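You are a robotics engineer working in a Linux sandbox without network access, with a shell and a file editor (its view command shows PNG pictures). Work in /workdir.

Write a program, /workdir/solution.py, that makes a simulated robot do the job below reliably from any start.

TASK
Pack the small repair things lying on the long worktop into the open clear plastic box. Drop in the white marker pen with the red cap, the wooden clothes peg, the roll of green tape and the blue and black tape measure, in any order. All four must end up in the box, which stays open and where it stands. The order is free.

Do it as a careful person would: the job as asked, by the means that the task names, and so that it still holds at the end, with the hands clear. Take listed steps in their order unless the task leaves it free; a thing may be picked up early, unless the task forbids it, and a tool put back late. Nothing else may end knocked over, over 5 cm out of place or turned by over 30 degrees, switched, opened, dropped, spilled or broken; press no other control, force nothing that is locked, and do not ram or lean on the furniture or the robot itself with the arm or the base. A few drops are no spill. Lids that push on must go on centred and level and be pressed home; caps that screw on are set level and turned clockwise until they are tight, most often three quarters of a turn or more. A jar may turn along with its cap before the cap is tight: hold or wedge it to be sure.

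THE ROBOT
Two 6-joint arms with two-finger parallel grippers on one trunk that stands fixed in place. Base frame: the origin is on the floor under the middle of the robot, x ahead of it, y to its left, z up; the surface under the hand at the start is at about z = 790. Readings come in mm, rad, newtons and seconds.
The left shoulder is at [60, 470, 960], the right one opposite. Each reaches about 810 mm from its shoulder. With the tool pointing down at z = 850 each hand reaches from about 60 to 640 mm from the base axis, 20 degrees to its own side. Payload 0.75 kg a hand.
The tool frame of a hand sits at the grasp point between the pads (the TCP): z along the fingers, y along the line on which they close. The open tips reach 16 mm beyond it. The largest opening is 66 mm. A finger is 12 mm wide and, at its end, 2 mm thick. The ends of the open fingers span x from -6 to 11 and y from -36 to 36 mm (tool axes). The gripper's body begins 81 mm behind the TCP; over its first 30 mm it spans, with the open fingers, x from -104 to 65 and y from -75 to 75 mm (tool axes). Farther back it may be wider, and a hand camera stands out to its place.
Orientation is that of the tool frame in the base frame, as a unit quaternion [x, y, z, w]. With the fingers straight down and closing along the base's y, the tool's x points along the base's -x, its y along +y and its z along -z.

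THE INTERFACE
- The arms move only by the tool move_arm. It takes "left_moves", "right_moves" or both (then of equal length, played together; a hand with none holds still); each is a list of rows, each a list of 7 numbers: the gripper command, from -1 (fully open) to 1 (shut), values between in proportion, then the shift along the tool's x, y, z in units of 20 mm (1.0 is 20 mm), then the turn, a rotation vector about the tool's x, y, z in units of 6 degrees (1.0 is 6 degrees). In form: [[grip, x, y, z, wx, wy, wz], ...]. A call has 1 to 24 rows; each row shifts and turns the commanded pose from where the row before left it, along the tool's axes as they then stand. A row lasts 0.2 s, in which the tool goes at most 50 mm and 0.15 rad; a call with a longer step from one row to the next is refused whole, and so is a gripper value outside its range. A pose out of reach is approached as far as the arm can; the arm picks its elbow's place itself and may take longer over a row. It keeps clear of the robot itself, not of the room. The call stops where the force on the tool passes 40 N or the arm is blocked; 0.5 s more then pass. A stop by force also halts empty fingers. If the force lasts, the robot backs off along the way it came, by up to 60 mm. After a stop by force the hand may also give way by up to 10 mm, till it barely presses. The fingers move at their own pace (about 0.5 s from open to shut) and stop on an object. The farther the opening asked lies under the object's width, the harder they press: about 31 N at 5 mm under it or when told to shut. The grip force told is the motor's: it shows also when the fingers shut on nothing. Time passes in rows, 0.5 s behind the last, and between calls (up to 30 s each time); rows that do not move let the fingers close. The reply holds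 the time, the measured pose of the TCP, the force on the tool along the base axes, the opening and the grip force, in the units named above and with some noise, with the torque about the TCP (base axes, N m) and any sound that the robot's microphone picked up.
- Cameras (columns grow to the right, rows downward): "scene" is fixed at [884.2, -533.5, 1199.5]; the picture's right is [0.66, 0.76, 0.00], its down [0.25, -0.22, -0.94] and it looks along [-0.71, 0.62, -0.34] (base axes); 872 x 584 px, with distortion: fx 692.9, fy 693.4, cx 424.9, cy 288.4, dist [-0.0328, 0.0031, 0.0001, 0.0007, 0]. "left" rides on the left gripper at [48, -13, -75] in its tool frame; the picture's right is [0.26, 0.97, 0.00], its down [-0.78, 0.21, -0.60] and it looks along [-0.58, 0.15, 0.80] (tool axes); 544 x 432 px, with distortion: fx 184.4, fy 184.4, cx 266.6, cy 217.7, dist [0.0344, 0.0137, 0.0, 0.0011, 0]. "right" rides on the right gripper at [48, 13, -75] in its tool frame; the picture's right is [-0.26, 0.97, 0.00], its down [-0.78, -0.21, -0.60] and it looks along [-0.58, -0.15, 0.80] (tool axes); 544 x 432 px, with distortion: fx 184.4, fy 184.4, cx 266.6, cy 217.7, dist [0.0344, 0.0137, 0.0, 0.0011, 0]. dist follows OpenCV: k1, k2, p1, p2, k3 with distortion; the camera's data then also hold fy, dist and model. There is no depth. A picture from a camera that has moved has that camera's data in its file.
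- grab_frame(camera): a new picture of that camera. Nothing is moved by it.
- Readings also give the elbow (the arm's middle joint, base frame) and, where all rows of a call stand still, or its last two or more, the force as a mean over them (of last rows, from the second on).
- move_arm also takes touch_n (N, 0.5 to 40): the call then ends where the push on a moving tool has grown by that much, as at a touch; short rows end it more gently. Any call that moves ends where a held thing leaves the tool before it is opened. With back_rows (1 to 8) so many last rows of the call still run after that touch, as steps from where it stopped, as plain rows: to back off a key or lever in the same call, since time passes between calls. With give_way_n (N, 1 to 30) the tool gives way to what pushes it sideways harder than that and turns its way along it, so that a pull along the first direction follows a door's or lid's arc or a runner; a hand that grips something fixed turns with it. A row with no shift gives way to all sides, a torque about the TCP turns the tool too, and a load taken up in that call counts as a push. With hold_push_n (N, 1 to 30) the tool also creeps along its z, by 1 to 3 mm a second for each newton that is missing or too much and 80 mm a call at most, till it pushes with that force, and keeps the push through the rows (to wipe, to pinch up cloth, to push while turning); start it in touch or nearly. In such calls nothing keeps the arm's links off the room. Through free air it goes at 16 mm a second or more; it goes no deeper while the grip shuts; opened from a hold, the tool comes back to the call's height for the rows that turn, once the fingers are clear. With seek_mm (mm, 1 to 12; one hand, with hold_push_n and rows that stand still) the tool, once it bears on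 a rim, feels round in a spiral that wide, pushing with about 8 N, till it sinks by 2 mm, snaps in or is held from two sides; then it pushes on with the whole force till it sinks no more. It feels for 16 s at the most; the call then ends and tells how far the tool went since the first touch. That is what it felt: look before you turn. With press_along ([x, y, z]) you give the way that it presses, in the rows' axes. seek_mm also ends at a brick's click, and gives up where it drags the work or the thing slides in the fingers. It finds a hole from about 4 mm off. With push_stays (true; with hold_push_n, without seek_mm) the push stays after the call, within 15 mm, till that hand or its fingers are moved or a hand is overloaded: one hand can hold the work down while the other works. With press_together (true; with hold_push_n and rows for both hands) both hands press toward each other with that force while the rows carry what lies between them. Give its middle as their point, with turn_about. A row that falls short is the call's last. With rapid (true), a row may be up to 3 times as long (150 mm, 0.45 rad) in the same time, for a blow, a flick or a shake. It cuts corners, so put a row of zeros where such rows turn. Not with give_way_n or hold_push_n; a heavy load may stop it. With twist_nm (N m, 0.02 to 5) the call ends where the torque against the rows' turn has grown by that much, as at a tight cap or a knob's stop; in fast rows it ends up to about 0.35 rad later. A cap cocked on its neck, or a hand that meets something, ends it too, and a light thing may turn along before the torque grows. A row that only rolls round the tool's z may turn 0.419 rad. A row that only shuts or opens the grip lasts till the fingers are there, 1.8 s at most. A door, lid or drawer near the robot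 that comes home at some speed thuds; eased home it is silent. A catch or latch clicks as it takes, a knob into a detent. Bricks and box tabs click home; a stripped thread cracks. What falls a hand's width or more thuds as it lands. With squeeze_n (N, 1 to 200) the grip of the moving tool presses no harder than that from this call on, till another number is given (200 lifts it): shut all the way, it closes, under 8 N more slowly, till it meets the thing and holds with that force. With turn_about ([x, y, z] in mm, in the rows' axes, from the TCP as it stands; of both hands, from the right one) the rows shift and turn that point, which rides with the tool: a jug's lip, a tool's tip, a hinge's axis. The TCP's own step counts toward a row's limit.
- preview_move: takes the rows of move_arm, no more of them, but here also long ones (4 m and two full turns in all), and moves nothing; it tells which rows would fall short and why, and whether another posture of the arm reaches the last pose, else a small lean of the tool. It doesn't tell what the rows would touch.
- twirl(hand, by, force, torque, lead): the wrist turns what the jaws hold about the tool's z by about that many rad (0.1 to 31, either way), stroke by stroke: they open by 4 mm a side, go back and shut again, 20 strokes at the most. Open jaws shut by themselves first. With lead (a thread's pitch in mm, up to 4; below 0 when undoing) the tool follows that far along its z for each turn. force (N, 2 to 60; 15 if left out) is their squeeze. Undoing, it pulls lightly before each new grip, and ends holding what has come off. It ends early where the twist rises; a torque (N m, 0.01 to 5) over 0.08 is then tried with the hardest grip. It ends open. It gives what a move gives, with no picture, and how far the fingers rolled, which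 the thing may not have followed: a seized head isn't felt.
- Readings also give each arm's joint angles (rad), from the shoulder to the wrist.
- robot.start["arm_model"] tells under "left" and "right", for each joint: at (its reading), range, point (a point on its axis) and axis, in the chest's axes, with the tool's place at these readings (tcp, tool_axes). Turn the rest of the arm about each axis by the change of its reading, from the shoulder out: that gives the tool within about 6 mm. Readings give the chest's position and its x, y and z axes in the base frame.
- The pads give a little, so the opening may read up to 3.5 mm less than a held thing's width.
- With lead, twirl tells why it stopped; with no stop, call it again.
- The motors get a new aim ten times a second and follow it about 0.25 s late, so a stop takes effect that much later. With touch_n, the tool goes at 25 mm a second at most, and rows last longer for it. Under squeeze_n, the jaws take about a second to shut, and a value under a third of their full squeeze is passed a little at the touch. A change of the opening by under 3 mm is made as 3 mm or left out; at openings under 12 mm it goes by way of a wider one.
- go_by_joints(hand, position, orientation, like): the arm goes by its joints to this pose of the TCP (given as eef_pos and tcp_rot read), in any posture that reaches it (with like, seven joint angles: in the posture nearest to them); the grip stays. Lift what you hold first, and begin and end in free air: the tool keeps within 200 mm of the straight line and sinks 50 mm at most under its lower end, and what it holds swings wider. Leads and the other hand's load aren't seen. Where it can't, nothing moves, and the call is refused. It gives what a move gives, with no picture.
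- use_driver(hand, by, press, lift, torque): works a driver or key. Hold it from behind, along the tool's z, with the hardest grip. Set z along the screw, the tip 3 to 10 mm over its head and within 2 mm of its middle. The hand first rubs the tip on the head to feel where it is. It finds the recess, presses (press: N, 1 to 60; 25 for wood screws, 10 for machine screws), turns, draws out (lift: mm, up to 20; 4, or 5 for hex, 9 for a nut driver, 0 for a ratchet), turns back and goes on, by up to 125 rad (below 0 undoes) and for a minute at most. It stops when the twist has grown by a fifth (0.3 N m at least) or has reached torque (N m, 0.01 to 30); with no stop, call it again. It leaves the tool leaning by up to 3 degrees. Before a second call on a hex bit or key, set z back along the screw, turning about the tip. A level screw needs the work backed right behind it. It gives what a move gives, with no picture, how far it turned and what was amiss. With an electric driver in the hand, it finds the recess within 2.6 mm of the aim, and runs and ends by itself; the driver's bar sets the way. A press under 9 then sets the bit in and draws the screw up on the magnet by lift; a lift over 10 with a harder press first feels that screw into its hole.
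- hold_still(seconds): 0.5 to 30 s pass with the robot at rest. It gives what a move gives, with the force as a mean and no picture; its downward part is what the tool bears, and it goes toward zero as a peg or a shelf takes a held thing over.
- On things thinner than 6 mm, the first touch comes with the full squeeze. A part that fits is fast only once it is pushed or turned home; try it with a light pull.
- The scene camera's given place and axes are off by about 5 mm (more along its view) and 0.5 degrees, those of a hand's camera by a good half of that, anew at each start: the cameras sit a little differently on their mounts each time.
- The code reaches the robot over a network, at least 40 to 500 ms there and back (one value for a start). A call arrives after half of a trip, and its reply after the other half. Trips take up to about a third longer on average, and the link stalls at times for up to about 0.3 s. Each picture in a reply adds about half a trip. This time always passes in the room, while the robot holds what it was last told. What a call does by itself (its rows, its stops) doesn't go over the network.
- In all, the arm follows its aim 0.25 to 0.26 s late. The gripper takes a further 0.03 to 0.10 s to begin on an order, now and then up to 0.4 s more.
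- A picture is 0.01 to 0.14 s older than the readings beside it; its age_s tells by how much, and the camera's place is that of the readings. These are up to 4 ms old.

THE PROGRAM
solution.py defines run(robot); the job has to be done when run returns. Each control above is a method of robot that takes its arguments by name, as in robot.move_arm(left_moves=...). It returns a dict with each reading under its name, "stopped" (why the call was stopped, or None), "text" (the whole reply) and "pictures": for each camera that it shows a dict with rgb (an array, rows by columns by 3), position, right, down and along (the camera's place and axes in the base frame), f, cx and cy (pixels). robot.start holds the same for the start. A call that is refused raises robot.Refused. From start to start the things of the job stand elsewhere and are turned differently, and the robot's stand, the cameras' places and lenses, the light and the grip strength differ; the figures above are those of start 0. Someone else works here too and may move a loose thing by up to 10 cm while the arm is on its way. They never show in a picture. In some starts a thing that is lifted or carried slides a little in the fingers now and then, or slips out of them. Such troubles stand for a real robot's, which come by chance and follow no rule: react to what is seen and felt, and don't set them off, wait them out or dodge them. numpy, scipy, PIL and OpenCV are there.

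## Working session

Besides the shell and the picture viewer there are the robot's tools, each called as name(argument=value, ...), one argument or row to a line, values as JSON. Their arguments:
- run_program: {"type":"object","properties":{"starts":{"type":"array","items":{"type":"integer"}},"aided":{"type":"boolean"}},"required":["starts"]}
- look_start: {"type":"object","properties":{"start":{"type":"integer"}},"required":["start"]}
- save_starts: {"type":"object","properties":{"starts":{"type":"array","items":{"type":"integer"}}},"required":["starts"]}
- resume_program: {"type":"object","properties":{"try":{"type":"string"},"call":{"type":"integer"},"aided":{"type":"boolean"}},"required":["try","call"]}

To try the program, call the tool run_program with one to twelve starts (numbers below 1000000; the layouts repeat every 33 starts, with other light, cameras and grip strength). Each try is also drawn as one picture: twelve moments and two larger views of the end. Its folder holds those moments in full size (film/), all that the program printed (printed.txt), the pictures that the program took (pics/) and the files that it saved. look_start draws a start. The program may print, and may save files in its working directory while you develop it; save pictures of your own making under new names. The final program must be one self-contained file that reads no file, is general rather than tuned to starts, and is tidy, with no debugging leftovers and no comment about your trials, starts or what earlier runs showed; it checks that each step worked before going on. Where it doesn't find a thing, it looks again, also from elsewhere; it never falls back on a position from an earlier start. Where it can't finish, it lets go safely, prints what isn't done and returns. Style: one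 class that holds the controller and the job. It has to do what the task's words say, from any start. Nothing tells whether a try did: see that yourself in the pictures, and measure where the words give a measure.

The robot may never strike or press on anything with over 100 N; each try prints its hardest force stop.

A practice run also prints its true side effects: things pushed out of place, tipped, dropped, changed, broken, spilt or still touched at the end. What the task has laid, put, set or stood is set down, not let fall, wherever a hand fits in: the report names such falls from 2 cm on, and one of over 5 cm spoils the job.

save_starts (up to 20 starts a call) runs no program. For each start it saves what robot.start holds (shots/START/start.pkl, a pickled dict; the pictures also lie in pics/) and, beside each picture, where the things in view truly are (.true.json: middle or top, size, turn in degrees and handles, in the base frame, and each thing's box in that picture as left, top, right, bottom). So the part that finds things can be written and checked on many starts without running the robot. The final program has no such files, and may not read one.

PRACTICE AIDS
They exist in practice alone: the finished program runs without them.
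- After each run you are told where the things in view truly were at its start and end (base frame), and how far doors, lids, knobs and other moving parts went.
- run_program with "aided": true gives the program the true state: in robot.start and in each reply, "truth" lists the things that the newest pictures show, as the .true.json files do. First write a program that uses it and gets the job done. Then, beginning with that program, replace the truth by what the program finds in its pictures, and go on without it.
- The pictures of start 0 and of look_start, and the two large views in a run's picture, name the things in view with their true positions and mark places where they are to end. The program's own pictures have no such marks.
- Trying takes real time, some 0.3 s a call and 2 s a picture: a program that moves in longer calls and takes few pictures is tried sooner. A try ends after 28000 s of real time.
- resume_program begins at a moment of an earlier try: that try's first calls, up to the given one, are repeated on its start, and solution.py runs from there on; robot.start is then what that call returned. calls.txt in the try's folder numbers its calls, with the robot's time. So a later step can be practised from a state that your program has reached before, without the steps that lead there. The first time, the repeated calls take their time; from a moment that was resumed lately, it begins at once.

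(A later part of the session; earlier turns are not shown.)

```bash
cd /workdir; cat src/c_see.py
```

```text
# ---------------------------------------------------------------------------------------- colours

RED, WHITE, GREEN, WOOD, DARK, HAZE, PLAIN = range(7)


def tints(view):
    """Log brightness, redness and blueness of each pixel, against the worktop in the light there."""
    log = np.log(cv2.GaussianBlur(view.rgb.astype(np.float32), (0, 0), 0.7) + 8)
    tint = np.dstack([log[..., 1], log[..., 0] - log[..., 1], log[..., 2] - log[..., 1]])
    height, width = view.free.shape
    y, x = np.mgrid[-0.5:0.5:height * 1j, -0.5:0.5:width * 1j].astype(np.float32)
    terms = np.dstack([np.ones_like(x), x, y, x * x, x * y, y * y])
    ahead, aside = footprint(view)[:, ::4, ::4]
    chosen = view.free[::4, ::4] > 0
    worktop = chosen & (ahead > 280) & (ahead < 640) & (np.abs(aside) < 540)
    chosen = worktop if worktop.sum() > 100 else chosen
    known, basis = cv2.blur(tint, (5, 5))[::4, ::4][chosen], terms[::4, ::4][chosen]
    light = np.vstack([np.median(known, 0), np.zeros((5, 3))])
    for _ in range(6):
        trust = np.exp(-0.5 * (((known - basis @ light) / (0.25, 0.04, 0.04)) ** 2).sum(1, keepdims=True)) + 1e-9
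        light = np.linalg.solve(basis.T @ (basis * trust) + np.diag([0, 1, 1, 1, 1, 1]) * trust.sum() * 1e-4,
                                basis.T @ (known * trust))
    return np.moveaxis(tint - terms @ light.astype(np.float32), -1, 0)


def colours(view):
    """For each colour a picture that is 1 where it shows, -1 where it doesn't and 0 where hidden."""
    def ramp(value, low, high):
        return np.clip((value - low) / (high - low) * 2 - 1, -1, 1)

    bright, red, blue = tints(view)
    pale = cv2.GaussianBlur(blue - 0.3 * red + 0.15 * bright, (0, 0), 0.7)
    found = np.zeros((7,) + bright.shape, np.float32)
    found[RED] = ramp(red + 0.7 * np.minimum(blue, 0), 0.12, 0.45)
    found[WHITE] = np.minimum(ramp(pale + 0.2 * bright, 0.04, 0.18), ramp(bright, -0.3, 0))
    found[GREEN] = ramp(np.minimum(-red, -1.3 * blue), 0.03, 0.25)
    found[WOOD] = np.minimum(ramp(np.minimum(-blue, 2 * red) - 0.08 * bright, 0.06, 0.25), ramp(bright, -1.5, -1.1))
    coloured = found[[RED, GREEN, WOOD]].max(0)
    found[DARK] = np.minimum(ramp(2 * blue - bright, 0.1, 1.2), -coloured)
    neutral = cv2.erode(view.free * ((coloured < 0) & (bright > -0.7) & (pale < 0.5)), np.ones((3, 3))).astype(np.float32)
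    found[HAZE] = ramp(masked_blur(pale, neutral, 1) - masked_blur(pale, neutral, 10), -0.04, 0.04) * neutral
    found[PLAIN] = ramp(-np.hypot(np.hypot(red, blue), 0.3 * bright), -0.25, -0.15)
    return found * view.free


# ------------------------------------------------------------------------------------------ things

RANDOM = np.random.default_rng(0)
RIM = 61.0


def both(a, b):
    """The signed distance to where two solids overlap, from the distances to each."""
    return np.hypot(np.maximum(a, 0), np.maximum(b, 0)) + np.minimum(np.maximum(a, b), 0)


def cavity(x, y, z):
    """The signed distance to the inside of the box's walls, at the height z over its underside."""
    depth = np.maximum(RIM - z, 0)
    radius = 21 - 0.05 * depth
    return both(np.abs(x) - 76.5 + 0.127 * depth + radius, np.abs(y) - 40.5 + 0.144 * depth + radius) - radius


def box_solid(x, y, z):
    return both(np.maximum(cavity(x, y, RIM) - 4.5, np.minimum(-cavity(x, y, z), z - 2)), z - RIM)


def measure_solid(x, y, z):
    case = both(both(np.hypot(x * (1 + 0.0015 * np.minimum(z, 0)), np.maximum(z, 0)) - 33, -33 - z), np.abs(y) - 14)
    return np.minimum(case, both(np.hypot(x, z) - 27, np.abs(y) - 16))


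def distance(solid, points):
    return solid(points[..., 0], points[..., 1], points[..., 2])


def surface(solid, half):
    """Points that cover a solid's surface densely."""
    cloud = (RANDOM.uniform(-1, 1, (40000, 3)) * np.add(half, 2)).astype(np.float32)
    cloud = cloud[np.abs(distance(solid, cloud) - 0.5) < 1.2][:4000]
    slope = np.stack([distance(solid, cloud + step) - distance(solid, cloud - step) for step in 0.05 * np.eye(3)], -1)
    return (cloud - 10 * slope * distance(solid, cloud)[:, None]).astype(np.float32)


def spread_out(cloud, count):
    gaps, chosen = np.full(len(cloud), np.inf), [np.abs(cloud).sum(1).argmax()]
    while len(chosen) < count:
        gaps = np.minimum(gaps, np.linalg.norm(cloud - cloud[chosen[-1]], axis=1))
        chosen.append(gaps.argmax())
    return cloud[chosen]


def ring(edge, z):
    """Points at the height z on the line where edge(x, y) is zero."""
    points = grid(np.arange(-85, 85, 0.5), np.arange(-50, 50, 0.5), [z])
    return points[np.abs(edge(points[:, 0], points[:, 1])) < 0.26]


def model(name, solid, cloud, parts, **facts):
    """A thing, in its own axes with z up.

    parts: (colour, sign, points); the outline of the points has that colour inside (sign 1) or
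    outside (-1) for at least the width `band`.  rest: the height of its origin on the worktop.
    sure: the least score of a true fit.  width: what the fingers shut on.  wall: how far aside of
    the middle it is gripped.  grips: the ranges of shift, height, pitch, roll, skew and gap (see
    grip_pose).  lies: how high it is to lie in the box.  fall: how far it is dropped there.
    berth: how far it keeps from the box's walls till then.
    """
    return Record(name=name, solid=solid, skin=spread_out(cloud, 110), parts=parts, **{"wall": 0.0, **facts})


def marker_model():
    def solid(x, y, z):
        return both(np.hypot(y, z) - 8.8, np.abs(x) - 67.5)

    cloud = surface(solid, (67.5, 9, 9))
    x = cloud[:, 0]
    parts = [(WHITE, 1, cloud[(x > -60) & (x < 18)]), (RED, 1, cloud[x > 20]), (RED, 1, cloud[x < -60])]
    return model("marker pen", solid, cloud, parts, band=6, rest=9.0, sure=0.42, width=17.6,
                 lies=44, fall=22, berth=5,
                 grips=[(-30, 30), (-7.3, -6), (-0.6, 0.6), (-0.12, 0.12), (-0.5, 0.5), (29, 51)])


def measure_model():
    cloud = surface(measure_solid, (35, 16, 33))
    parts = [(DARK, 1, cloud * np.float32([1, 1.12, 1]))]
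    return model("tape measure", measure_solid, cloud, parts, band=10, rest=33.0, sure=0.38, width=32,
                 lies=36, fall=10, berth=1,
                 grips=[(-6, 6), (-9, 5), (-0.6, 0.6), (-0.1, 0.1), (-0.2, 0.2), (48, 66)])


def peg_model():
    def solid(x, y, z):
        return both(both(np.abs(x) - 36, np.abs(y) - 6), np.abs(z) - 5)

    cloud = surface(solid, (36, 6, 5))
    return model("clothes peg", solid, cloud, [(WOOD, 1, cloud)], band=5, rest=5.0, sure=0.38, width=12,
                 lies=29, fall=12, berth=5,
                 grips=[(-6, 18), (-3.6, -2.4), (-0.55, 0.55), (-0.16, 0.16), (-0.7, 0.7), (22, 46)])


def roll_model():
    def solid(x, y, z):
        return both(np.abs(np.hypot(x, y) - 23.5) - 7.5, np.abs(z) - 9.5)

    cloud = surface(solid, (31, 31, 9.5))
    parts = [(GREEN, 1, cloud), (GREEN, -1, ring(lambda x, y: np.hypot(x, y) - 18.5, 9.5))]
    return model("roll of tape", solid, cloud, parts, band=8, rest=9.5, sure=0.5, width=16, wall=23.5,
                 lies=12, fall=9, berth=1,
                 grips=[(-3, 3), (-5.5, -2), (-0.5, 0.5), (-0.06, 0.06), (-0.01, 0.01), (30, 44)])


def box_model():
    rim = np.vstack([ring(lambda x, y: cavity(x, y, RIM) - 4, z) for z in (RIM - 5, RIM)])
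    cloud = np.vstack([rim, ring(lambda x, y: cavity(x, y, 2) - 1.5, 2)])
    return model("box", box_solid, cloud, [(HAZE, 1, rim), (HAZE, 1, cloud)], band=7, rest=0.0, sure=0.22)


MARKER, MEASURE, PEG, ROLL, BOX = marker_model(), measure_model(), peg_model(), roll_model(), box_model()

# ------------------------------------------------------------------------------------ finding things


def minimise(cost, centre, spread, rounds=10, count=140):
    """Cross-entropy search; gives the best trial and its cost."""
    centre, shape = np.array(centre, float), np.diag(np.square(spread, dtype=float))
    best = centre
    for _ in range(rounds):
        trials = RANDOM.multivariate_normal(centre, shape, count, check_valid="ignore")
        trials[0], trials[1] = best, centre
        costs = cost(trials)
        elite = trials[np.argsort(costs)[:count // 7]]
        best, centre, shape = elite[0], elite.mean(0), 0.7 * np.cov(elite.T) + 0.3 * shape
    return best, costs.min()


def marks(thing, eye):
    """Points on both sides of the thing's outlines as seen from the eye: (colour, points, weights)."""
    ahead = -eye / np.linalg.norm(eye)
    across = np.linalg.svd(ahead[None])[2][1:]
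    offsets = thing.band * np.array([-1, -0.5, -0.17, 0.17, 0.5, 1])
    found = []
    for colour, sign, points in thing.parts:
        flat = (points - eye) @ across.T / ((points - eye) @ ahead)[:, None]
        hull = cv2.convexHull((1000 * flat).astype(np.float32), returnPoints=False)[:, 0]
        hull = np.append(hull, hull[0])
        way = np.cumsum(np.r_[0, np.linalg.norm(np.diff(flat[hull], axis=0), axis=1)]) * np.linalg.norm(eye)
        stations = np.linspace(0, way[-1], int(np.clip(way[-1] / 5, 8, 64)), endpoint=False)
        line = np.stack([np.interp(stations, way, axis) for axis in points[hull].T], -1)
        outward = np.cross(np.roll(line, -1, 0) - np.roll(line, 1, 0), line - eye)
        outward *= np.sign(np.sum(outward * (line - line.mean(0)))) / np.linalg.norm(outward, axis=1, keepdims=True)
        shells = (line[:, None] + offsets[:, None] * outward[:, None]).reshape(-1, 3)
        found.append((colour, shells.astype(np.float32), np.tile(-sign * np.sign(offsets), len(line))))
    total = sum(len(weights) for _, _, weights in found)
    return [(colour, shells, (weights / total).astype(np.float32)) for colour, shells, weights in found]


def visible(thing, view, frame):
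    """The share of the thing that lies in the picture and clear of the fingers."""
    return sample(view, view.free, apply(frame, thing.skin)[None]).mean()


def fit(thing, views, guess, spread, axes=np.eye(3)):
    """The pose near the guess that suits the pictures best, and its score (1 for a perfect match).

    spread tells how far the guess may be off: three shifts along and three turns about the axes.
    """
    frame, score = guess, 0.0
    for scale in (np.array(spread, float), 0.35 * np.array(spread)):
        tests = [(view, marks(thing, (inverse(frame) @ view.pose)[:3, 3])) for view in views
                 if visible(thing, view, frame) > 0.1]
        to_room = np.kron(np.eye(2), axes) * scale

        def cost(steps):
            frames, total = nudged(frame, steps @ to_room.T), 0.001 * (steps ** 2).sum(1)
            for view, groups in tests:
                seen = inverse(view.pose) @ frames
                for colour, points, weights in groups:
                    pixels = project(view, apply(seen, points))
                    total -= cv2.remap(view.colours[colour], pixels, None, cv2.INTER_LINEAR) @ weights
            return total

        step, lowest = minimise(cost, np.zeros(6), np.ones(6), 7)
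        frame = nudged(frame, to_room @ step)
        score = -lowest / max(0.5, sum(visible(thing, view, frame) for view, _ in tests))
    return frame, score


def masked(view, keep):
    """A copy of the view in which only these pixels count."""
    free = view.free & keep.astype(np.uint8)
    return Record(**{**vars(view), "free": free, "colours": view.colours * free})


def without(view, thing, frame, margin=5):
    """The view less what a thing covers in it."""
    points = apply(inverse(view.pose) @ frame, thing.skin)
    cover = np.zeros_like(view.free)
    if (points[:, 2] > 1).any():
        cv2.fillConvexPoly(cover, cv2.convexHull(project(view, points[points[:, 2] > 1]).astype(np.int32)), 1)
    return masked(view, cv2.dilate(cover, np.ones((margin, margin))) == 0)


def merged(views, colour, height):
    """How much of the views shows the colour (0 to 2) at each second place of the map, at a height."""
    level = MAP[::2, ::2] + np.float32([0, 0, height])
    cover = sum(sample(view, view.free * np.float32(1), level) for view in views)
    return sum(sample(view, view.colours[colour] + view.free, level) for view in views) / (cover + 0.5)


def candidates(thing, views, rest, region, count=3):
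    """Likely poses within the region for a thing that lies like `rest`."""
    height = rest[2, 3] - TABLE + apply(pose(rotation=rest[:3, :3]), thing.parts[0][2])[:, 2].mean()
    groups = marks(thing, 1000 * rest[2, :3])
    images = {colour: merged(views, colour, height) for colour in {part[0] for part in thing.parts}}
    turns = pose(rotation=turn(2, np.arange(36) * np.pi / 18) @ rest[:3, :3])
    scores = np.zeros((len(turns),) + region.shape, np.float32)
    for score, frame in zip(scores, turns):
        for colour, points, weights in groups:
            kernel = np.zeros((105, 105), np.float32)
            np.add.at(kernel, tuple(np.round(apply(frame, points)[:, :2] / 2 + 52).astype(int).T), weights)
            score += cv2.filter2D(images[colour], -1, cv2.GaussianBlur(kernel, (0, 0), 0.7))
    peaks = np.where(region, scores.max(0), -np.inf).astype(np.float32)
    for _ in range(count):
        i, j = np.unravel_index(peaks.argmax(), peaks.shape)
        yield pose((*MAP[2 * i, 2 * j, :2], rest[2, 3])) @ turns[scores[:, i, j].argmax()]
        cv2.circle(peaks, (int(j), int(i)), 15, -np.inf, -1)


def front_edge(views):
    """The x at which the worktop begins."""
    return MAP_CORNER[0] + 2 * np.argmax((merged(views, PLAIN, 0) > 1.1).mean(1) > 0.6)


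def best_fit(results):
    return max(results, key=lambda result: result[1])


def find_resting(thing, views, region, count=3):
    """Where in the region the thing rests on the worktop, and the score of that."""
    turns = (0, 1, 2) if thing is MEASURE else (0,)
    return best_fit(fit(thing, views, guess @ pose(rotation=turn(2, angle)), (5, 5, 0, 0, 0, 0.2))
                    for guess in candidates(thing, views, pose((0, 0, TABLE + thing.rest)), region, count)
                    for angle in turns)


def find_raised(thing, views, region, hints=()):
    """Where in the region the thing lies at any height and slant; of like fits the lower one counts."""
    guesses = [guess for height in (4, 22, 40, 60)
               for guess in candidates(thing, views, pose((0, 0, TABLE + thing.rest + height)), region, 1)]
    fits = [fit(thing, views, guess, (6, 6, 7, 0.25, 0.25, 0.2)) for guess in guesses + list(hints)]
    return max(fits, key=lambda result: result[1] - 0.002 * result[0][2, 3])


def apart(thing, a, b):
    """How far two poses of a thing differ, leaving aside turns that it looks the same after."""
    points = np.zeros((1, 3)) if thing is ROLL else np.array([[50.0, 0, 0], [-50, 0, 0]])
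    return min(np.linalg.norm(apply(a, points) - apply(b, way * points), axis=1).max() for way in (1, -1))


def has_moved(thing, views, old, new, score):
    """Whether a new fit is far enough from the old pose, and enough better, to be believed."""
    return apart(thing, old, new) > 5 and score > fit(thing, views, old, np.zeros(6))[1] + 0.1


def around(frame, radius):
    """The places of the map (each second one) that lie near a pose."""
    return np.linalg.norm(MAP[::2, ::2, :2] - frame[:2, 3], axis=-1) < radius
```

```bash
cd /workdir; cat wrap.py; cat tr.sh; cat ed.py; ls runs; ls runs/016_start16; sh tr.sh "016_*" | tail -130
```

```text
import sys,pickle,time,builtins,traceback,functools
import sol
from sol import *
NAMES={'marker pen':'marker pen','tape measure':'tape measure','clothes peg':'clothes peg','roll of tape':'insulating tape','box':'food box'}
LOG=open('trace.txt','w'); VIEWS=[]; EV=[]; MOVES=[]
def P(*a): builtins.print(*a,file=LOG,flush=True)
def fmt(F):
    return '(%.1f %.1f %.1f y%.0f p%.0f r%.0f)'%(*F[:3,3],*Rotation.from_matrix(F[:3,:3]).as_euler('ZYX',degrees=True))
def mr(a): return (np.array(a)*1000).round().astype(int)
class Proxy:
    def __init__(s,r):
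        s.r=r; s.start=r.start; s.Refused=r.Refused; s.truth={}; s.n=0; s.t=0; s.owner=None
    def __getattr__(s,k):
        def f(**kw):
            o=getattr(s.r,k)(**kw); s.n+=1; s.t=o.get('time_s',s.t)
            for t in o.get('truth') or []:
                old=s.truth.get(t['name']); held=s.owner.held and NAMES[s.owner.held.thing.name]==t['name']
                if old and 'centre' in t and not held and t['name'] not in ('tumbler','mug'):
                    d=np.subtract(t['centre'],old['centre'])
                    if np.linalg.norm(d)>(1.5 if t['name'] not in list(NAMES.values())[:4] else 12): P('   TRUTHJUMP [%d]'%s.n,t['name'],old['centre'],'->',t['centre'])
                s.truth[t['name']]=t
            if o.get('stopped'): P('   STOP [%d]'%s.n,o['stopped'])
            for key in o:
                if 'reach' in key or 'sound' in key or 'heard' in key: P('   !!',key,o[key])
            return o
        return f
class Dbg(Packer):
    def tr(s,thing):
        t=s.robot.truth.get(NAMES[thing.name]); return '' if not t else 'truth %s y%s t%s'%(t['centre'],t['yaw'],t['tilt'])
    def move(s,h,goal,*a,**k):
        arm=s.arms[h]; first=s.read_angles(h)
        ok=super().move(h,goal,*a,**k); T=s.tool(h)
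        MOVES.append(dict(h=h,goal=goal,T=T,first=first,read=s.read_angles(h),aim=arm.aim.copy(),way=arm.way.copy(),sag=arm.sag.copy(),play=arm.play.copy(),n=s.robot.n,F=s.reading[h+'_ft_force']))
        if goal[2,3]<900: P('  [%d %.0fs] move'%(s.robot.n,s.robot.t),h[0],goal[:3,3].round(0),'err',(T-goal)[:3,3].round(1),'F',np.round(s.reading[h+'_ft_force']),'w',s.width(h),'lag',mr(arm.aim-s.read_angles(h))[:3],'way',arm.way[:3].astype(int),'play',mr(arm.play)[:3])
        return ok
    def picture(s,c,sl):
        v=super().picture(c,sl); v.cam=c; v.call=s.robot.n; VIEWS.append(v); return v
    def look(s,h):
        a=s.tool(h); m=super().look(h); b=s.tool(h); v=VIEWS[-1]; v.tool=b; v.held=s.held and (s.held.thing.name,s.held.grip.copy())
        v.truth=dict(s.robot.truth); v.poses=dict(s.poses)
        if b[2,3]<930 or not LOC[0]: P('  look #%d'%(len(VIEWS)-1),h[0],'' if LOC[0] else 'FAILED',(b-a)[:3,3].round(1),'z %.1f'%b[2,3])
        for k in('texture','weight','colours'): vars(v).pop(k,None)
        for k in('texture','weight'): vars(m).pop(k,None)
        return m
    def note(s,thing,F):
        super().note(thing,F); P('  note',thing.name,fmt(s.poses[thing.name]),'score %.2f'%LAST[0],'' if thing is BOX or not s.packed(thing) else 'IN '+fmt(inverse(s.poses['box'])@s.poses[thing.name]),s.tr(thing))
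    def choose(s,thing):
        o=super().choose(thing); P('CHOOSE',thing.name,fmt(o.grip),'cost %.0f'%o.cost,'gap %.0f'%o.gap,o.hand,'RELAY' if o.relay else ''); return o
    def check_hold(s):
        g=s.held.grip.copy(); v=super().check_hold(); H=inverse(s.held.grip)
        P('  hold score %.2f'%LAST[0],'in tool',H[:3,3].round(1),'d',(H-inverse(g))[:3,3].round(1),np.degrees(rotation_vector(H[:3,:3]@g[:3,:3])).round(0),'room',fmt(s.tool(s.held.hand)@H),s.tr(s.held.thing)); return v
    def lower(s,goal):
        P('  lower',fmt(inverse(s.poses['box'])@goal@inverse(s.held.grip)),'tool',fmt(goal),'cost %.0f'%COST[0]); return super().lower(goal)
LAST=[0]; COST=[0]; LOC=[0]
def hook(name,f):
    g=getattr(sol,name)
    def h(*a,**k):
        r=g(*a,**k); f(a,r); return r
    setattr(sol,name,h)
hook('fit',lambda a,r:LAST.__setitem__(0,r[1])); hook('best_fit',lambda a,r:LAST.__setitem__(0,r[1])); hook('best_of',lambda a,r:COST.__setitem__(0,r[1]))
hook('find_raised',lambda a,r:LAST.__setitem__(0,r[1]))
hook('has_moved',lambda a,r:P('  has_moved',a[0].name,r,'apart %.1f score %.2f old %.2f'%(apart(a[0],a[2],a[3]),a[4],LAST[0])) if apart(a[0],a[2],a[3])>5 or a[0] is BOX else 0)
hook('locate',lambda a,r:LOC.__setitem__(0,r))
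for m in ('pick','put_in','set_down','inspect_box','take_stock','find_box','search','tour','let_go'):
    def mk(m):
        def f(s,*a,**k):
            P(m.upper(),'[%d %.0fs]'%(s.robot.n,s.robot.t)); return getattr(Packer,m)(s,*a,**k)
        return f
    setattr(Dbg,m,mk(m))
def pr(*a): builtins.print(*a); P('PRINT',*a)
sol.print=pr
def run(robot):
    px=Proxy(robot); d=Dbg(px); px.owner=d; t0=time.process_time()
    try: d.run()
    except BaseException: P(traceback.format_exc()); raise
    finally:
        P('cpu',time.process_time()-t0,'calls',d.robot.n)
        log=[('',{k:x for k,x in vars(v).items() if k not in('texture','weight','gray','colours')}) for v in VIEWS]
        pickle.dump(dict(log=log,poses=d.poses,map=d.map and vars(d.map),front=d.front,moves=MOVES),open('log.pkl','wb'))
for r in "$@"; do for d in runs/$r; do echo "== $d"; grep "TRUTHJUMP\|^CHOOSE\|^PRINT\|^SET\|^SEARCH\|^TOUR\|lower\|IN (\|STOP\|!!\|FAILED\|True\|Error\|^cpu" $d/trace.txt | cut -c1-150; done; done
def sub(f,a,b):
    f=f if '/' in f or f=='wrap.py' or f[1]!='_' else 'src/'+f
    s=open(f).read(); assert s.count(a)==1,(f,a,s.count(a)); open(f,'w').write(s.replace(a,b))
def between(f,a,b,new):
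    f='src/'+f; s=open(f).read(); i=s.index(a); j=s.index(b,i) if b else len(s); open(f,'w').write(s[:i]+new+s[j:])
003_start0
004_start0
005_start0
005_start11
005_start3
006_start2
007_start2
008_start0
008_start1
009_start12
009_start14
009_start16
009_start19
009_start21
009_start29
009_start31
009_start8
010_start0
011_start1
011_start2
011_start3
011_start4
011_start5
011_start6
011_start7
011_start8
012_start4
013_start4
014_start1
014_start4
015_start10
015_start16
015_start19
015_start2
015_start28
015_start31
015_start4
015_start8
016_start16
calls.txt
film
film.png
log.pkl
pics
printed.txt
solution.py
trace.txt
== runs/016_start16
CHOOSE roll of tape (-8.2 -22.7 14.1 y-9 p-9 r-179) cost 16 gap 38 right 
  lower (-39.8 1.8 25.3 y87 p-3 r-9) tool (524.4 -58.4 832.1 y94 p-13 r172) cost 11
  note roll of tape (506.1 -53.5 805.0 y108 p-5 r0) score 0.71 IN (-36.2 0.8 15.0 y93 p-5 r0) truth [504.0, -54.0, 803.0] y116.0 t0
CHOOSE tape measure (5.8 -0.1 20.9 y-0 p30 r-180) cost 11 gap 57 right 
  lower (32.4 7.9 46.0 y-173 p1 r0) tool (564.2 -31.9 856.0 y-159 p31 r-180) cost 6
   STOP [125] stopped in row 2 (right hand): the force on the tool passed its limit at 40 N (the readings are from after the stop); the commanded pose
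   TRUTHJUMP [132] food box [541.0, -46.0, 820.0] -> [543.0, -44.0, 820.0]
  lower (31.9 7.8 46.0 y-174 p2 r-0) tool (565.7 -27.8 855.9 y-156 p32 r180) cost 6
   STOP [155] stopped in row 1 (right hand): the force on the tool passed its limit at 40 N (the readings are from after the stop); the commanded pose
   STOP [157] stopped in row 1 (right hand): the force on the tool passed its limit at 40 N (the readings are from after the stop); the commanded pose
  lower (31.9 7.8 46.0 y-174 p2 r-0) tool (565.3 -28.0 855.8 y-157 p32 r180) cost 6
   STOP [181] stopped in row 1 (right hand): the force on the tool passed its limit at 40 N (the readings are from after the stop); the commanded pose
   TRUTHJUMP [186] food box [543.0, -43.0, 820.0] -> [546.0, -40.0, 820.0]
   TRUTHJUMP [188] food box [545.0, -40.0, 820.0] -> [540.0, -43.0, 820.0]
   STOP [192] stopped in row 2 (right hand): the force on the tool passed its limit at 40 N (the readings are from after the stop); the commanded pose
  lower (32.7 -8.0 46.3 y175 p2 r0) tool (565.6 -39.9 856.2 y-165 p32 r-180) cost 5
   STOP [211] stopped in row 2 (right hand): the force on the tool passed its limit at 40 N (the readings are from after the stop); the commanded pose
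   STOP [213] stopped in row 1 (right hand): the force on the tool passed its limit at 40 N (the readings are from after the stop); the commanded pose
  note roll of tape (506.3 -54.6 804.8 y114 p-2 r2) score 0.71 IN (-36.8 -0.5 14.8 y94 p-2 r2) truth [503.0, -55.0, 803.0] y119.0 t0
  note tape measure (571.1 -34.8 829.4 y-166 p8 r1) score 0.63 IN (30.8 -3.0 39.4 y175 p8 r1) truth [569.0, -36.0, 827.0] y14.0 t1
CHOOSE clothes peg (5.9 5.3 18.3 y147 p32 r-170) cost 46 gap 41 left 
  has_moved clothes peg True apart 5.9 score 0.75 old 0.60
  lower (-38.1 0.8 43.0 y-54 p2 r-4) tool (509.8 -55.9 850.5 y148 p35 r-175) cost 9
  note roll of tape (505.7 -54.1 805.8 y115 p-9 r4) score 0.55 IN (-37.1 -0.3 15.8 y96 p-9 r4) truth [503.0, -55.0, 803.0] y118.0 t0
  note tape measure (570.3 -34.5 829.0 y-166 p8 r0) score 0.63 IN (30.4 -2.8 39.0 y175 p8 r0) truth [568.0, -36.0, 827.0] y14.0 t1
  note clothes peg (507.0 -56.2 819.6 y-35 p7 r0) score 0.50 IN (-36.5 -2.7 29.6 y-54 p7 r0) truth [504.0, -57.0, 818.0] y144.0 t0
CHOOSE marker pen (-23.6 0.2 9.7 y-0 p-15 r180) cost 16 gap 39 left 
  lower (-1.1 24.4 72.4 y2 p1 r-25) tool (507.2 -24.4 870.9 y27 p-12 r155) cost 14
  note tape measure (570.3 -34.3 829.8 y-162 p9 r3) score 0.52 IN (31.1 -3.1 39.8 y179 p9 r3) truth [568.0, -36.0, 827.0] y13.0 t1
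  note marker pen (530.0 -20.2 845.6 y28 p-13 r0) score 0.75 IN (-2.7 23.1 55.6 y9 p-13 r0) truth [528.0, -22.0, 846.0] y28.0 t46
PRINT All four things are in the box.
cpu 74.230088301 calls 337
```

```bash
cd /workdir; grep -n "" runs/016_start16/trace.txt | sed -n 28,110p | cut -c1-230; sed -n 118,135p runs/016_start16/calls.txt | cut -c1-400; grep -c STOP runs/*/trace.txt
```

```text
28:  [79 143s] move r [524. -58. 846.] err [1.3 0.6 4. ] F [6. 5. 4.] w 13.7 lag [ 0 -6 31] way [1 1 1] play [ 1 20  9]
29:  [81 145s] move r [524. -58. 846.] err [ 0.1 -0.7 -0.8] F [6. 5. 4.] w 13.7 lag [ 0 -4 25] way [1 1 1] play [ 1 20  9]
30:  look #20 r  [-0.1 -0.1 -0.6] z 844.7
31:  [84 149s] move r [524. -58. 832.] err [ 0.5 -0.5  1.7] F [7. 5. 5.] w 13.7 lag [ 1 -1 20] way [1 1 1] play [ 1 20  9]
32:LET_GO [84 149s]
33:  [87 153s] move r [522. -64. 865.] err [-0.1 -0.4 -0.5] F [21. 18. -3.] w 21.8 lag [ -1 -41  21] way [-1 -1  1] play [ 1 20  9]
34:  [89 156s] move r [522. -64. 895.] err [0.9 0.7 1.3] F [-3. -3. -8.] w 21.8 lag [ -1 -47  18] way [-1 -1 -1] play [ 1 20  4]
35:INSPECT_BOX [89 156s]
36:FIND_BOX [89 156s]
37:  note box (541.3 -45.2 790.0 y15 p0 r0) score 0.53  truth [540.0, -46.0, 820.0] y-165.0 t0
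38:  note roll of tape (506.1 -53.5 805.0 y108 p-5 r0) score 0.71 IN (-36.2 0.8 15.0 y93 p-5 r0) truth [504.0, -54.0, 803.0] y116.0 t0
39:CHOOSE tape measure (5.8 -0.1 20.9 y-0 p30 r-180) cost 11 gap 57 right 
40:PICK [104 183s]
41:  [109 203s] move r [349.  12. 896.] err [ -3.7  -1.6 -14.6] F [ -6. -11.   2.] w 57.0 lag [ 0  9 -8] way [ 1  1 -1] play [ 2 20  4]
42:  look #25 r  [0.8 0.1 0. ] z 881.0
43:  note tape measure (350.3 15.5 823.0 y-122 p0 r0) score 0.72  truth [348.0, 15.0, 823.0] y58.0 t1
44:  [112 207s] move r [347.  11. 870.] err [1.8 1.4 2.5] F [3. 4. 5.] w 57.0 lag [ 3  8 11] way [1 1 1] play [ 2 20  7]
45:  [114 209s] move r [347.  11. 870.] err [-0.2 -0.1 -1.2] F [4. 4. 4.] w 57.0 lag [ 2  6 11] way [1 1 1] play [ 2 20  7]
46:  look #26 r  [-0.1 -0.6 -0.1] z 868.5
47:  note tape measure (350.3 15.3 823.0 y-122 p0 r0) score 0.73  truth [348.0, 15.0, 823.0] y58.0 t1
48:  [117 213s] move r [347.  10. 844.] err [-0.1 -0.2 -0.2] F [2. 4. 6.] w 57.0 lag [ 2  8 10] way [1 1 1] play [ 2 20  7]
49:  look #27 r  [0.3 0.6 0.5] z 927.1
50:  hold score 0.84 in tool [ 4.5 -0.  20.6] d [0. 0. 0.] [0. 0. 0.] room (348.5 13.9 906.9 y-121 p-1 r1) truth [346.0, 13.0, 907.0] y59.0 t1
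51:PUT_IN [121 217s]
52:  look #28 r  [-0.6 -0.6 -0.4] z 929.3
53:  hold score 0.83 in tool [ 4.5 -0.  20.6] d [0. 0. 0.] [0. 0. 0.] room (569.0 -28.0 909.3 y-159 p1 r0) truth [567.0, -29.0, 910.0] y21.0 t1
54:  has_moved box False apart 2.3 score 0.39 old 0.21
55:  lower (32.4 7.9 46.0 y-173 p1 r0) tool (564.2 -31.9 856.0 y-159 p31 r-180) cost 6
56:   STOP [125] stopped in row 2 (right hand): the force on the tool passed its limit at 40 N (the readings are from after the stop); the commanded pose is now the measured one
57:  look #29 r  [ 0.  -0.3 -0.4] z 914.0
58:  [131 234s] move r [564. -32. 870.] err [-1.8 -1.9  8.7] F [6. 6. 4.] w 31.4 lag [ 0 11  7] way [-1  1  1] play [ 2 22  3]
59:   TRUTHJUMP [132] food box [541.0, -46.0, 820.0] -> [543.0, -44.0, 820.0]
60:  [133 237s] move r [564. -32. 870.] err [ 1.   1.6 13.3] F [-24. -23.  -4.] w 31.4 lag [0 3 4] way [-1  1 -1] play [ 2 22  3]
61:FIND_BOX [133 237s]
62:  note box (544.1 -41.9 790.0 y17 p0 r0) score 0.49  truth [543.0, -43.0, 820.0] y-163.0 t0
63:  look #34 r  [ 0.3 -0.  -0.1] z 911.5
64:  hold score 0.80 in tool [ 4.5 -0.  20.6] d [0. 0. 0.] [0. 0. 0.] room (564.3 -20.7 891.3 y-156 p0 r1) truth [562.0, -22.0, 892.0] y24.0 t0
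65:  has_moved box False apart 6.4 score 0.43 old 0.34
66:  lower (31.9 7.8 46.0 y-174 p2 r-0) tool (565.7 -27.8 855.9 y-156 p32 r180) cost 6
67:   STOP [155] stopped in row 1 (right hand): the force on the tool passed its limit at 40 N (the readings are from after the stop); the commanded pose is now the measured one
68:   STOP [157] stopped in row 1 (right hand): the force on the tool passed its limit at 40 N (the readings are from after the stop); the commanded pose is now the measured one
69:FIND_BOX [159 287s]
70:  note box (543.6 -41.9 790.0 y17 p0 r0) score 0.50  truth [543.0, -43.0, 820.0] y-163.0 t0
71:  look #39 r  [0.5 0.2 0.3] z 910.0
72:  hold score 0.82 in tool [ 4.5 -0.  20.6] d [0. 0. 0.] [0. 0. 0.] room (564.1 -22.0 890.0 y-157 p0 r1) truth [562.0, -23.0, 891.0] y23.0 t1
73:  has_moved box False apart 2.5 score 0.41 old 0.16
74:  lower (31.9 7.8 46.0 y-174 p2 r-0) tool (565.3 -28.0 855.8 y-157 p32 r180) cost 6
75:   STOP [181] stopped in row 1 (right hand): the force on the tool passed its limit at 40 N (the readings are from after the stop); the commanded pose is now the measured one
76:  look #40 r  [ 0.1 -0.4  0. ] z 915.6
77:   TRUTHJUMP [186] food box [543.0, -43.0, 820.0] -> [546.0, -40.0, 820.0]
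78:  [187 338s] move r [565. -28. 870.] err [  0.1  -1.5 -16.1] F [7. 7. 2.] w 31.4 lag [-3 -2  8] way [-1  1  1] play [ 2 10  7]
79:FIND_BOX [187 338s]
80:   TRUTHJUMP [188] food box [545.0, -40.0, 820.0] -> [540.0, -43.0, 820.0]
81:   STOP [192] stopped in row 2 (right hand): the force on the tool passed its limit at 40 N (the readings are from after the stop); the commanded pose is now the measured one
82:  note box (539.1 -41.6 790.0 y20 p0 r0) score 0.50  truth [540.0, -43.0, 820.0] y-161.0 t0
83:  look #45 r  [ 0.2 -0.1 -0.5] z 925.7
84:  hold score 0.81 in tool [ 4.5 -0.  20.6] d [0. 0. 0.] [0. 0. 0.] room (563.9 -28.1 905.8 y-166 p2 r1) truth [562.0, -29.0, 907.0] y14.0 t3
85:  has_moved box False apart 2.2 score 0.34 old 0.14
86:  lower (32.7 -8.0 46.3 y175 p2 r0) tool (565.6 -39.9 856.2 y-165 p32 r-180) cost 5
87:   STOP [211] stopped in row 2 (right hand): the force on the tool passed its limit at 40 N (the readings are from after the stop); the commanded pose is now the measured one
88:   STOP [213] stopped in row 1 (right hand): the force on the tool passed its limit at 40 N (the readings are from after the stop); the commanded pose is now the measured one
89:  look #46 r  [ 0.2 -0.1 -0.3] z 907.8
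90:  [217 393s] move r [566. -40. 870.] err [-4.3 -0.6  1.2] F [4. 5. 3.] w 31.4 lag [-4  7  5] way [-1  1  1] play [ 2 20  8]
91:  [219 395s] move r [566. -40. 870.] err [-1.6  3.3  0. ] F [-10.  -9.  -0.] w 31.4 lag [-3  7 -9] way [-1  1 -1] play [ 2 20  7]
92:  look #47 r  [0.3 0.1 0.4] z 870.6
93:  [222 399s] move r [566. -40. 856.] err [-2.2  1.3 -1.5] F [-3. -2.  1.] w 31.4 lag [-1  3 10] way [-1  1  1] play [ 2 20  9]
94:LET_GO [222 399s]
95:  [225 403s] move r [553. -41. 884.] err [-0.3  0.5  4.3] F [20. 20. -3.] w 39.6 lag [  3 -27   4] way [ 1 -1  1] play [ 1 17  9]
96:INSPECT_BOX [225 403s]
97:FIND_BOX [225 403s]
98:  note box (541.0 -42.1 790.0 y19 p0 r0) score 0.54  truth [540.0, -43.0, 820.0] y-161.0 t0
99:  note roll of tape (506.3 -54.6 804.8 y114 p-2 r2) score 0.71 IN (-36.8 -0.5 14.8 y94 p-2 r2) truth [503.0, -55.0, 803.0] y119.0 t0
100:  note tape measure (571.1 -34.8 829.4 y-166 p8 r1) score 0.63 IN (30.8 -3.0 39.4 y175 p8 r1) truth [569.0, -36.0, 827.0] y14.0 t1
101:CHOOSE clothes peg (5.9 5.3 18.3 y147 p32 r-170) cost 46 gap 41 left 
102:PICK [240 428s]
103:  [243 442s] move l [622. 123. 895.] err [-0.9 -4.2  3.9] F [-13.  11.   1.] w 41.1 lag [ -3 -61  55] way [ 1  1 -1] play [ 1 16  8]
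104:  look #52 l  [-0.9  0.9 -0.1] z 899.0
105:  note clothes peg (624.6 115.1 795.0 y59 p0 r0) score 0.71  truth [622.0, 114.0, 795.0] y-120.0 t0
106:  [246 446s] move l [623. 123. 839.] err [-3.1 -1.1 -0.6] F [ 4. -3.  5.] w 41.1 lag [  0 -54  57] way [1 1 1] play [ 1 16  4]
107:  [248 449s] move l [623. 123. 839.] err [-0.3 -0.6 -2.5] F [-24.  19.   2.] w 41.1 lag [  1 -59  52] way [ 1  1 -1] play [ 1 16  3]
108:  look #53 l  [-0.3  0.4  0.1] z 836.9
109:  note clothes peg (624.2 115.0 795.0 y60 p0 r0) score 0.71  truth [622.0, 114.0, 795.0] y-120.0 t0
110:  [251 452s] move l [623. 123. 813.] err [ 0.6 -0.   2.7] F [ 5. -2.  4.] w 41.1 lag [  0 -49  47] way [1 1 1] play [ 1 16  3]
118 214.0 s move_arm
119 215.9 s move_arm
120 217.2 s hold_still
121 217.6 s grab_frame
122 221.9 s move_arm
123 223.3 s hold_still
124 223.7 s grab_frame
125 226.3 s move_arm
126 227.7 s hold_still
127 228.8 s move_arm
128 230.2 s hold_still
129 230.5 s grab_frame
130 232.7 s move_arm
131 234.1 s hold_still
132 235.2 s move_arm
133 236.6 s hold_still
134 238.1 s move_arm
135 239.5 s hold_still
runs/010_start0/trace.txt:0
runs/011_start1/trace.txt:1
runs/011_start2/trace.txt:0
runs/011_start3/trace.txt:1
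runs/011_start4/trace.txt:0
runs/011_start5/trace.txt:1
runs/011_start6/trace.txt:0
runs/011_start7/trace.txt:1
runs/011_start8/trace.txt:0
runs/014_start1/trace.txt:0
runs/014_start4/trace.txt:0
runs/015_start10/trace.txt:0
runs/015_start16/trace.txt:0
runs/015_start19/trace.txt:0
runs/015_start2/trace.txt:0
runs/015_start28/trace.txt:0
runs/015_start31/trace.txt:0
runs/015_start4/trace.txt:0
runs/015_start8/trace.txt:0
runs/016_start16/trace.txt:7
```

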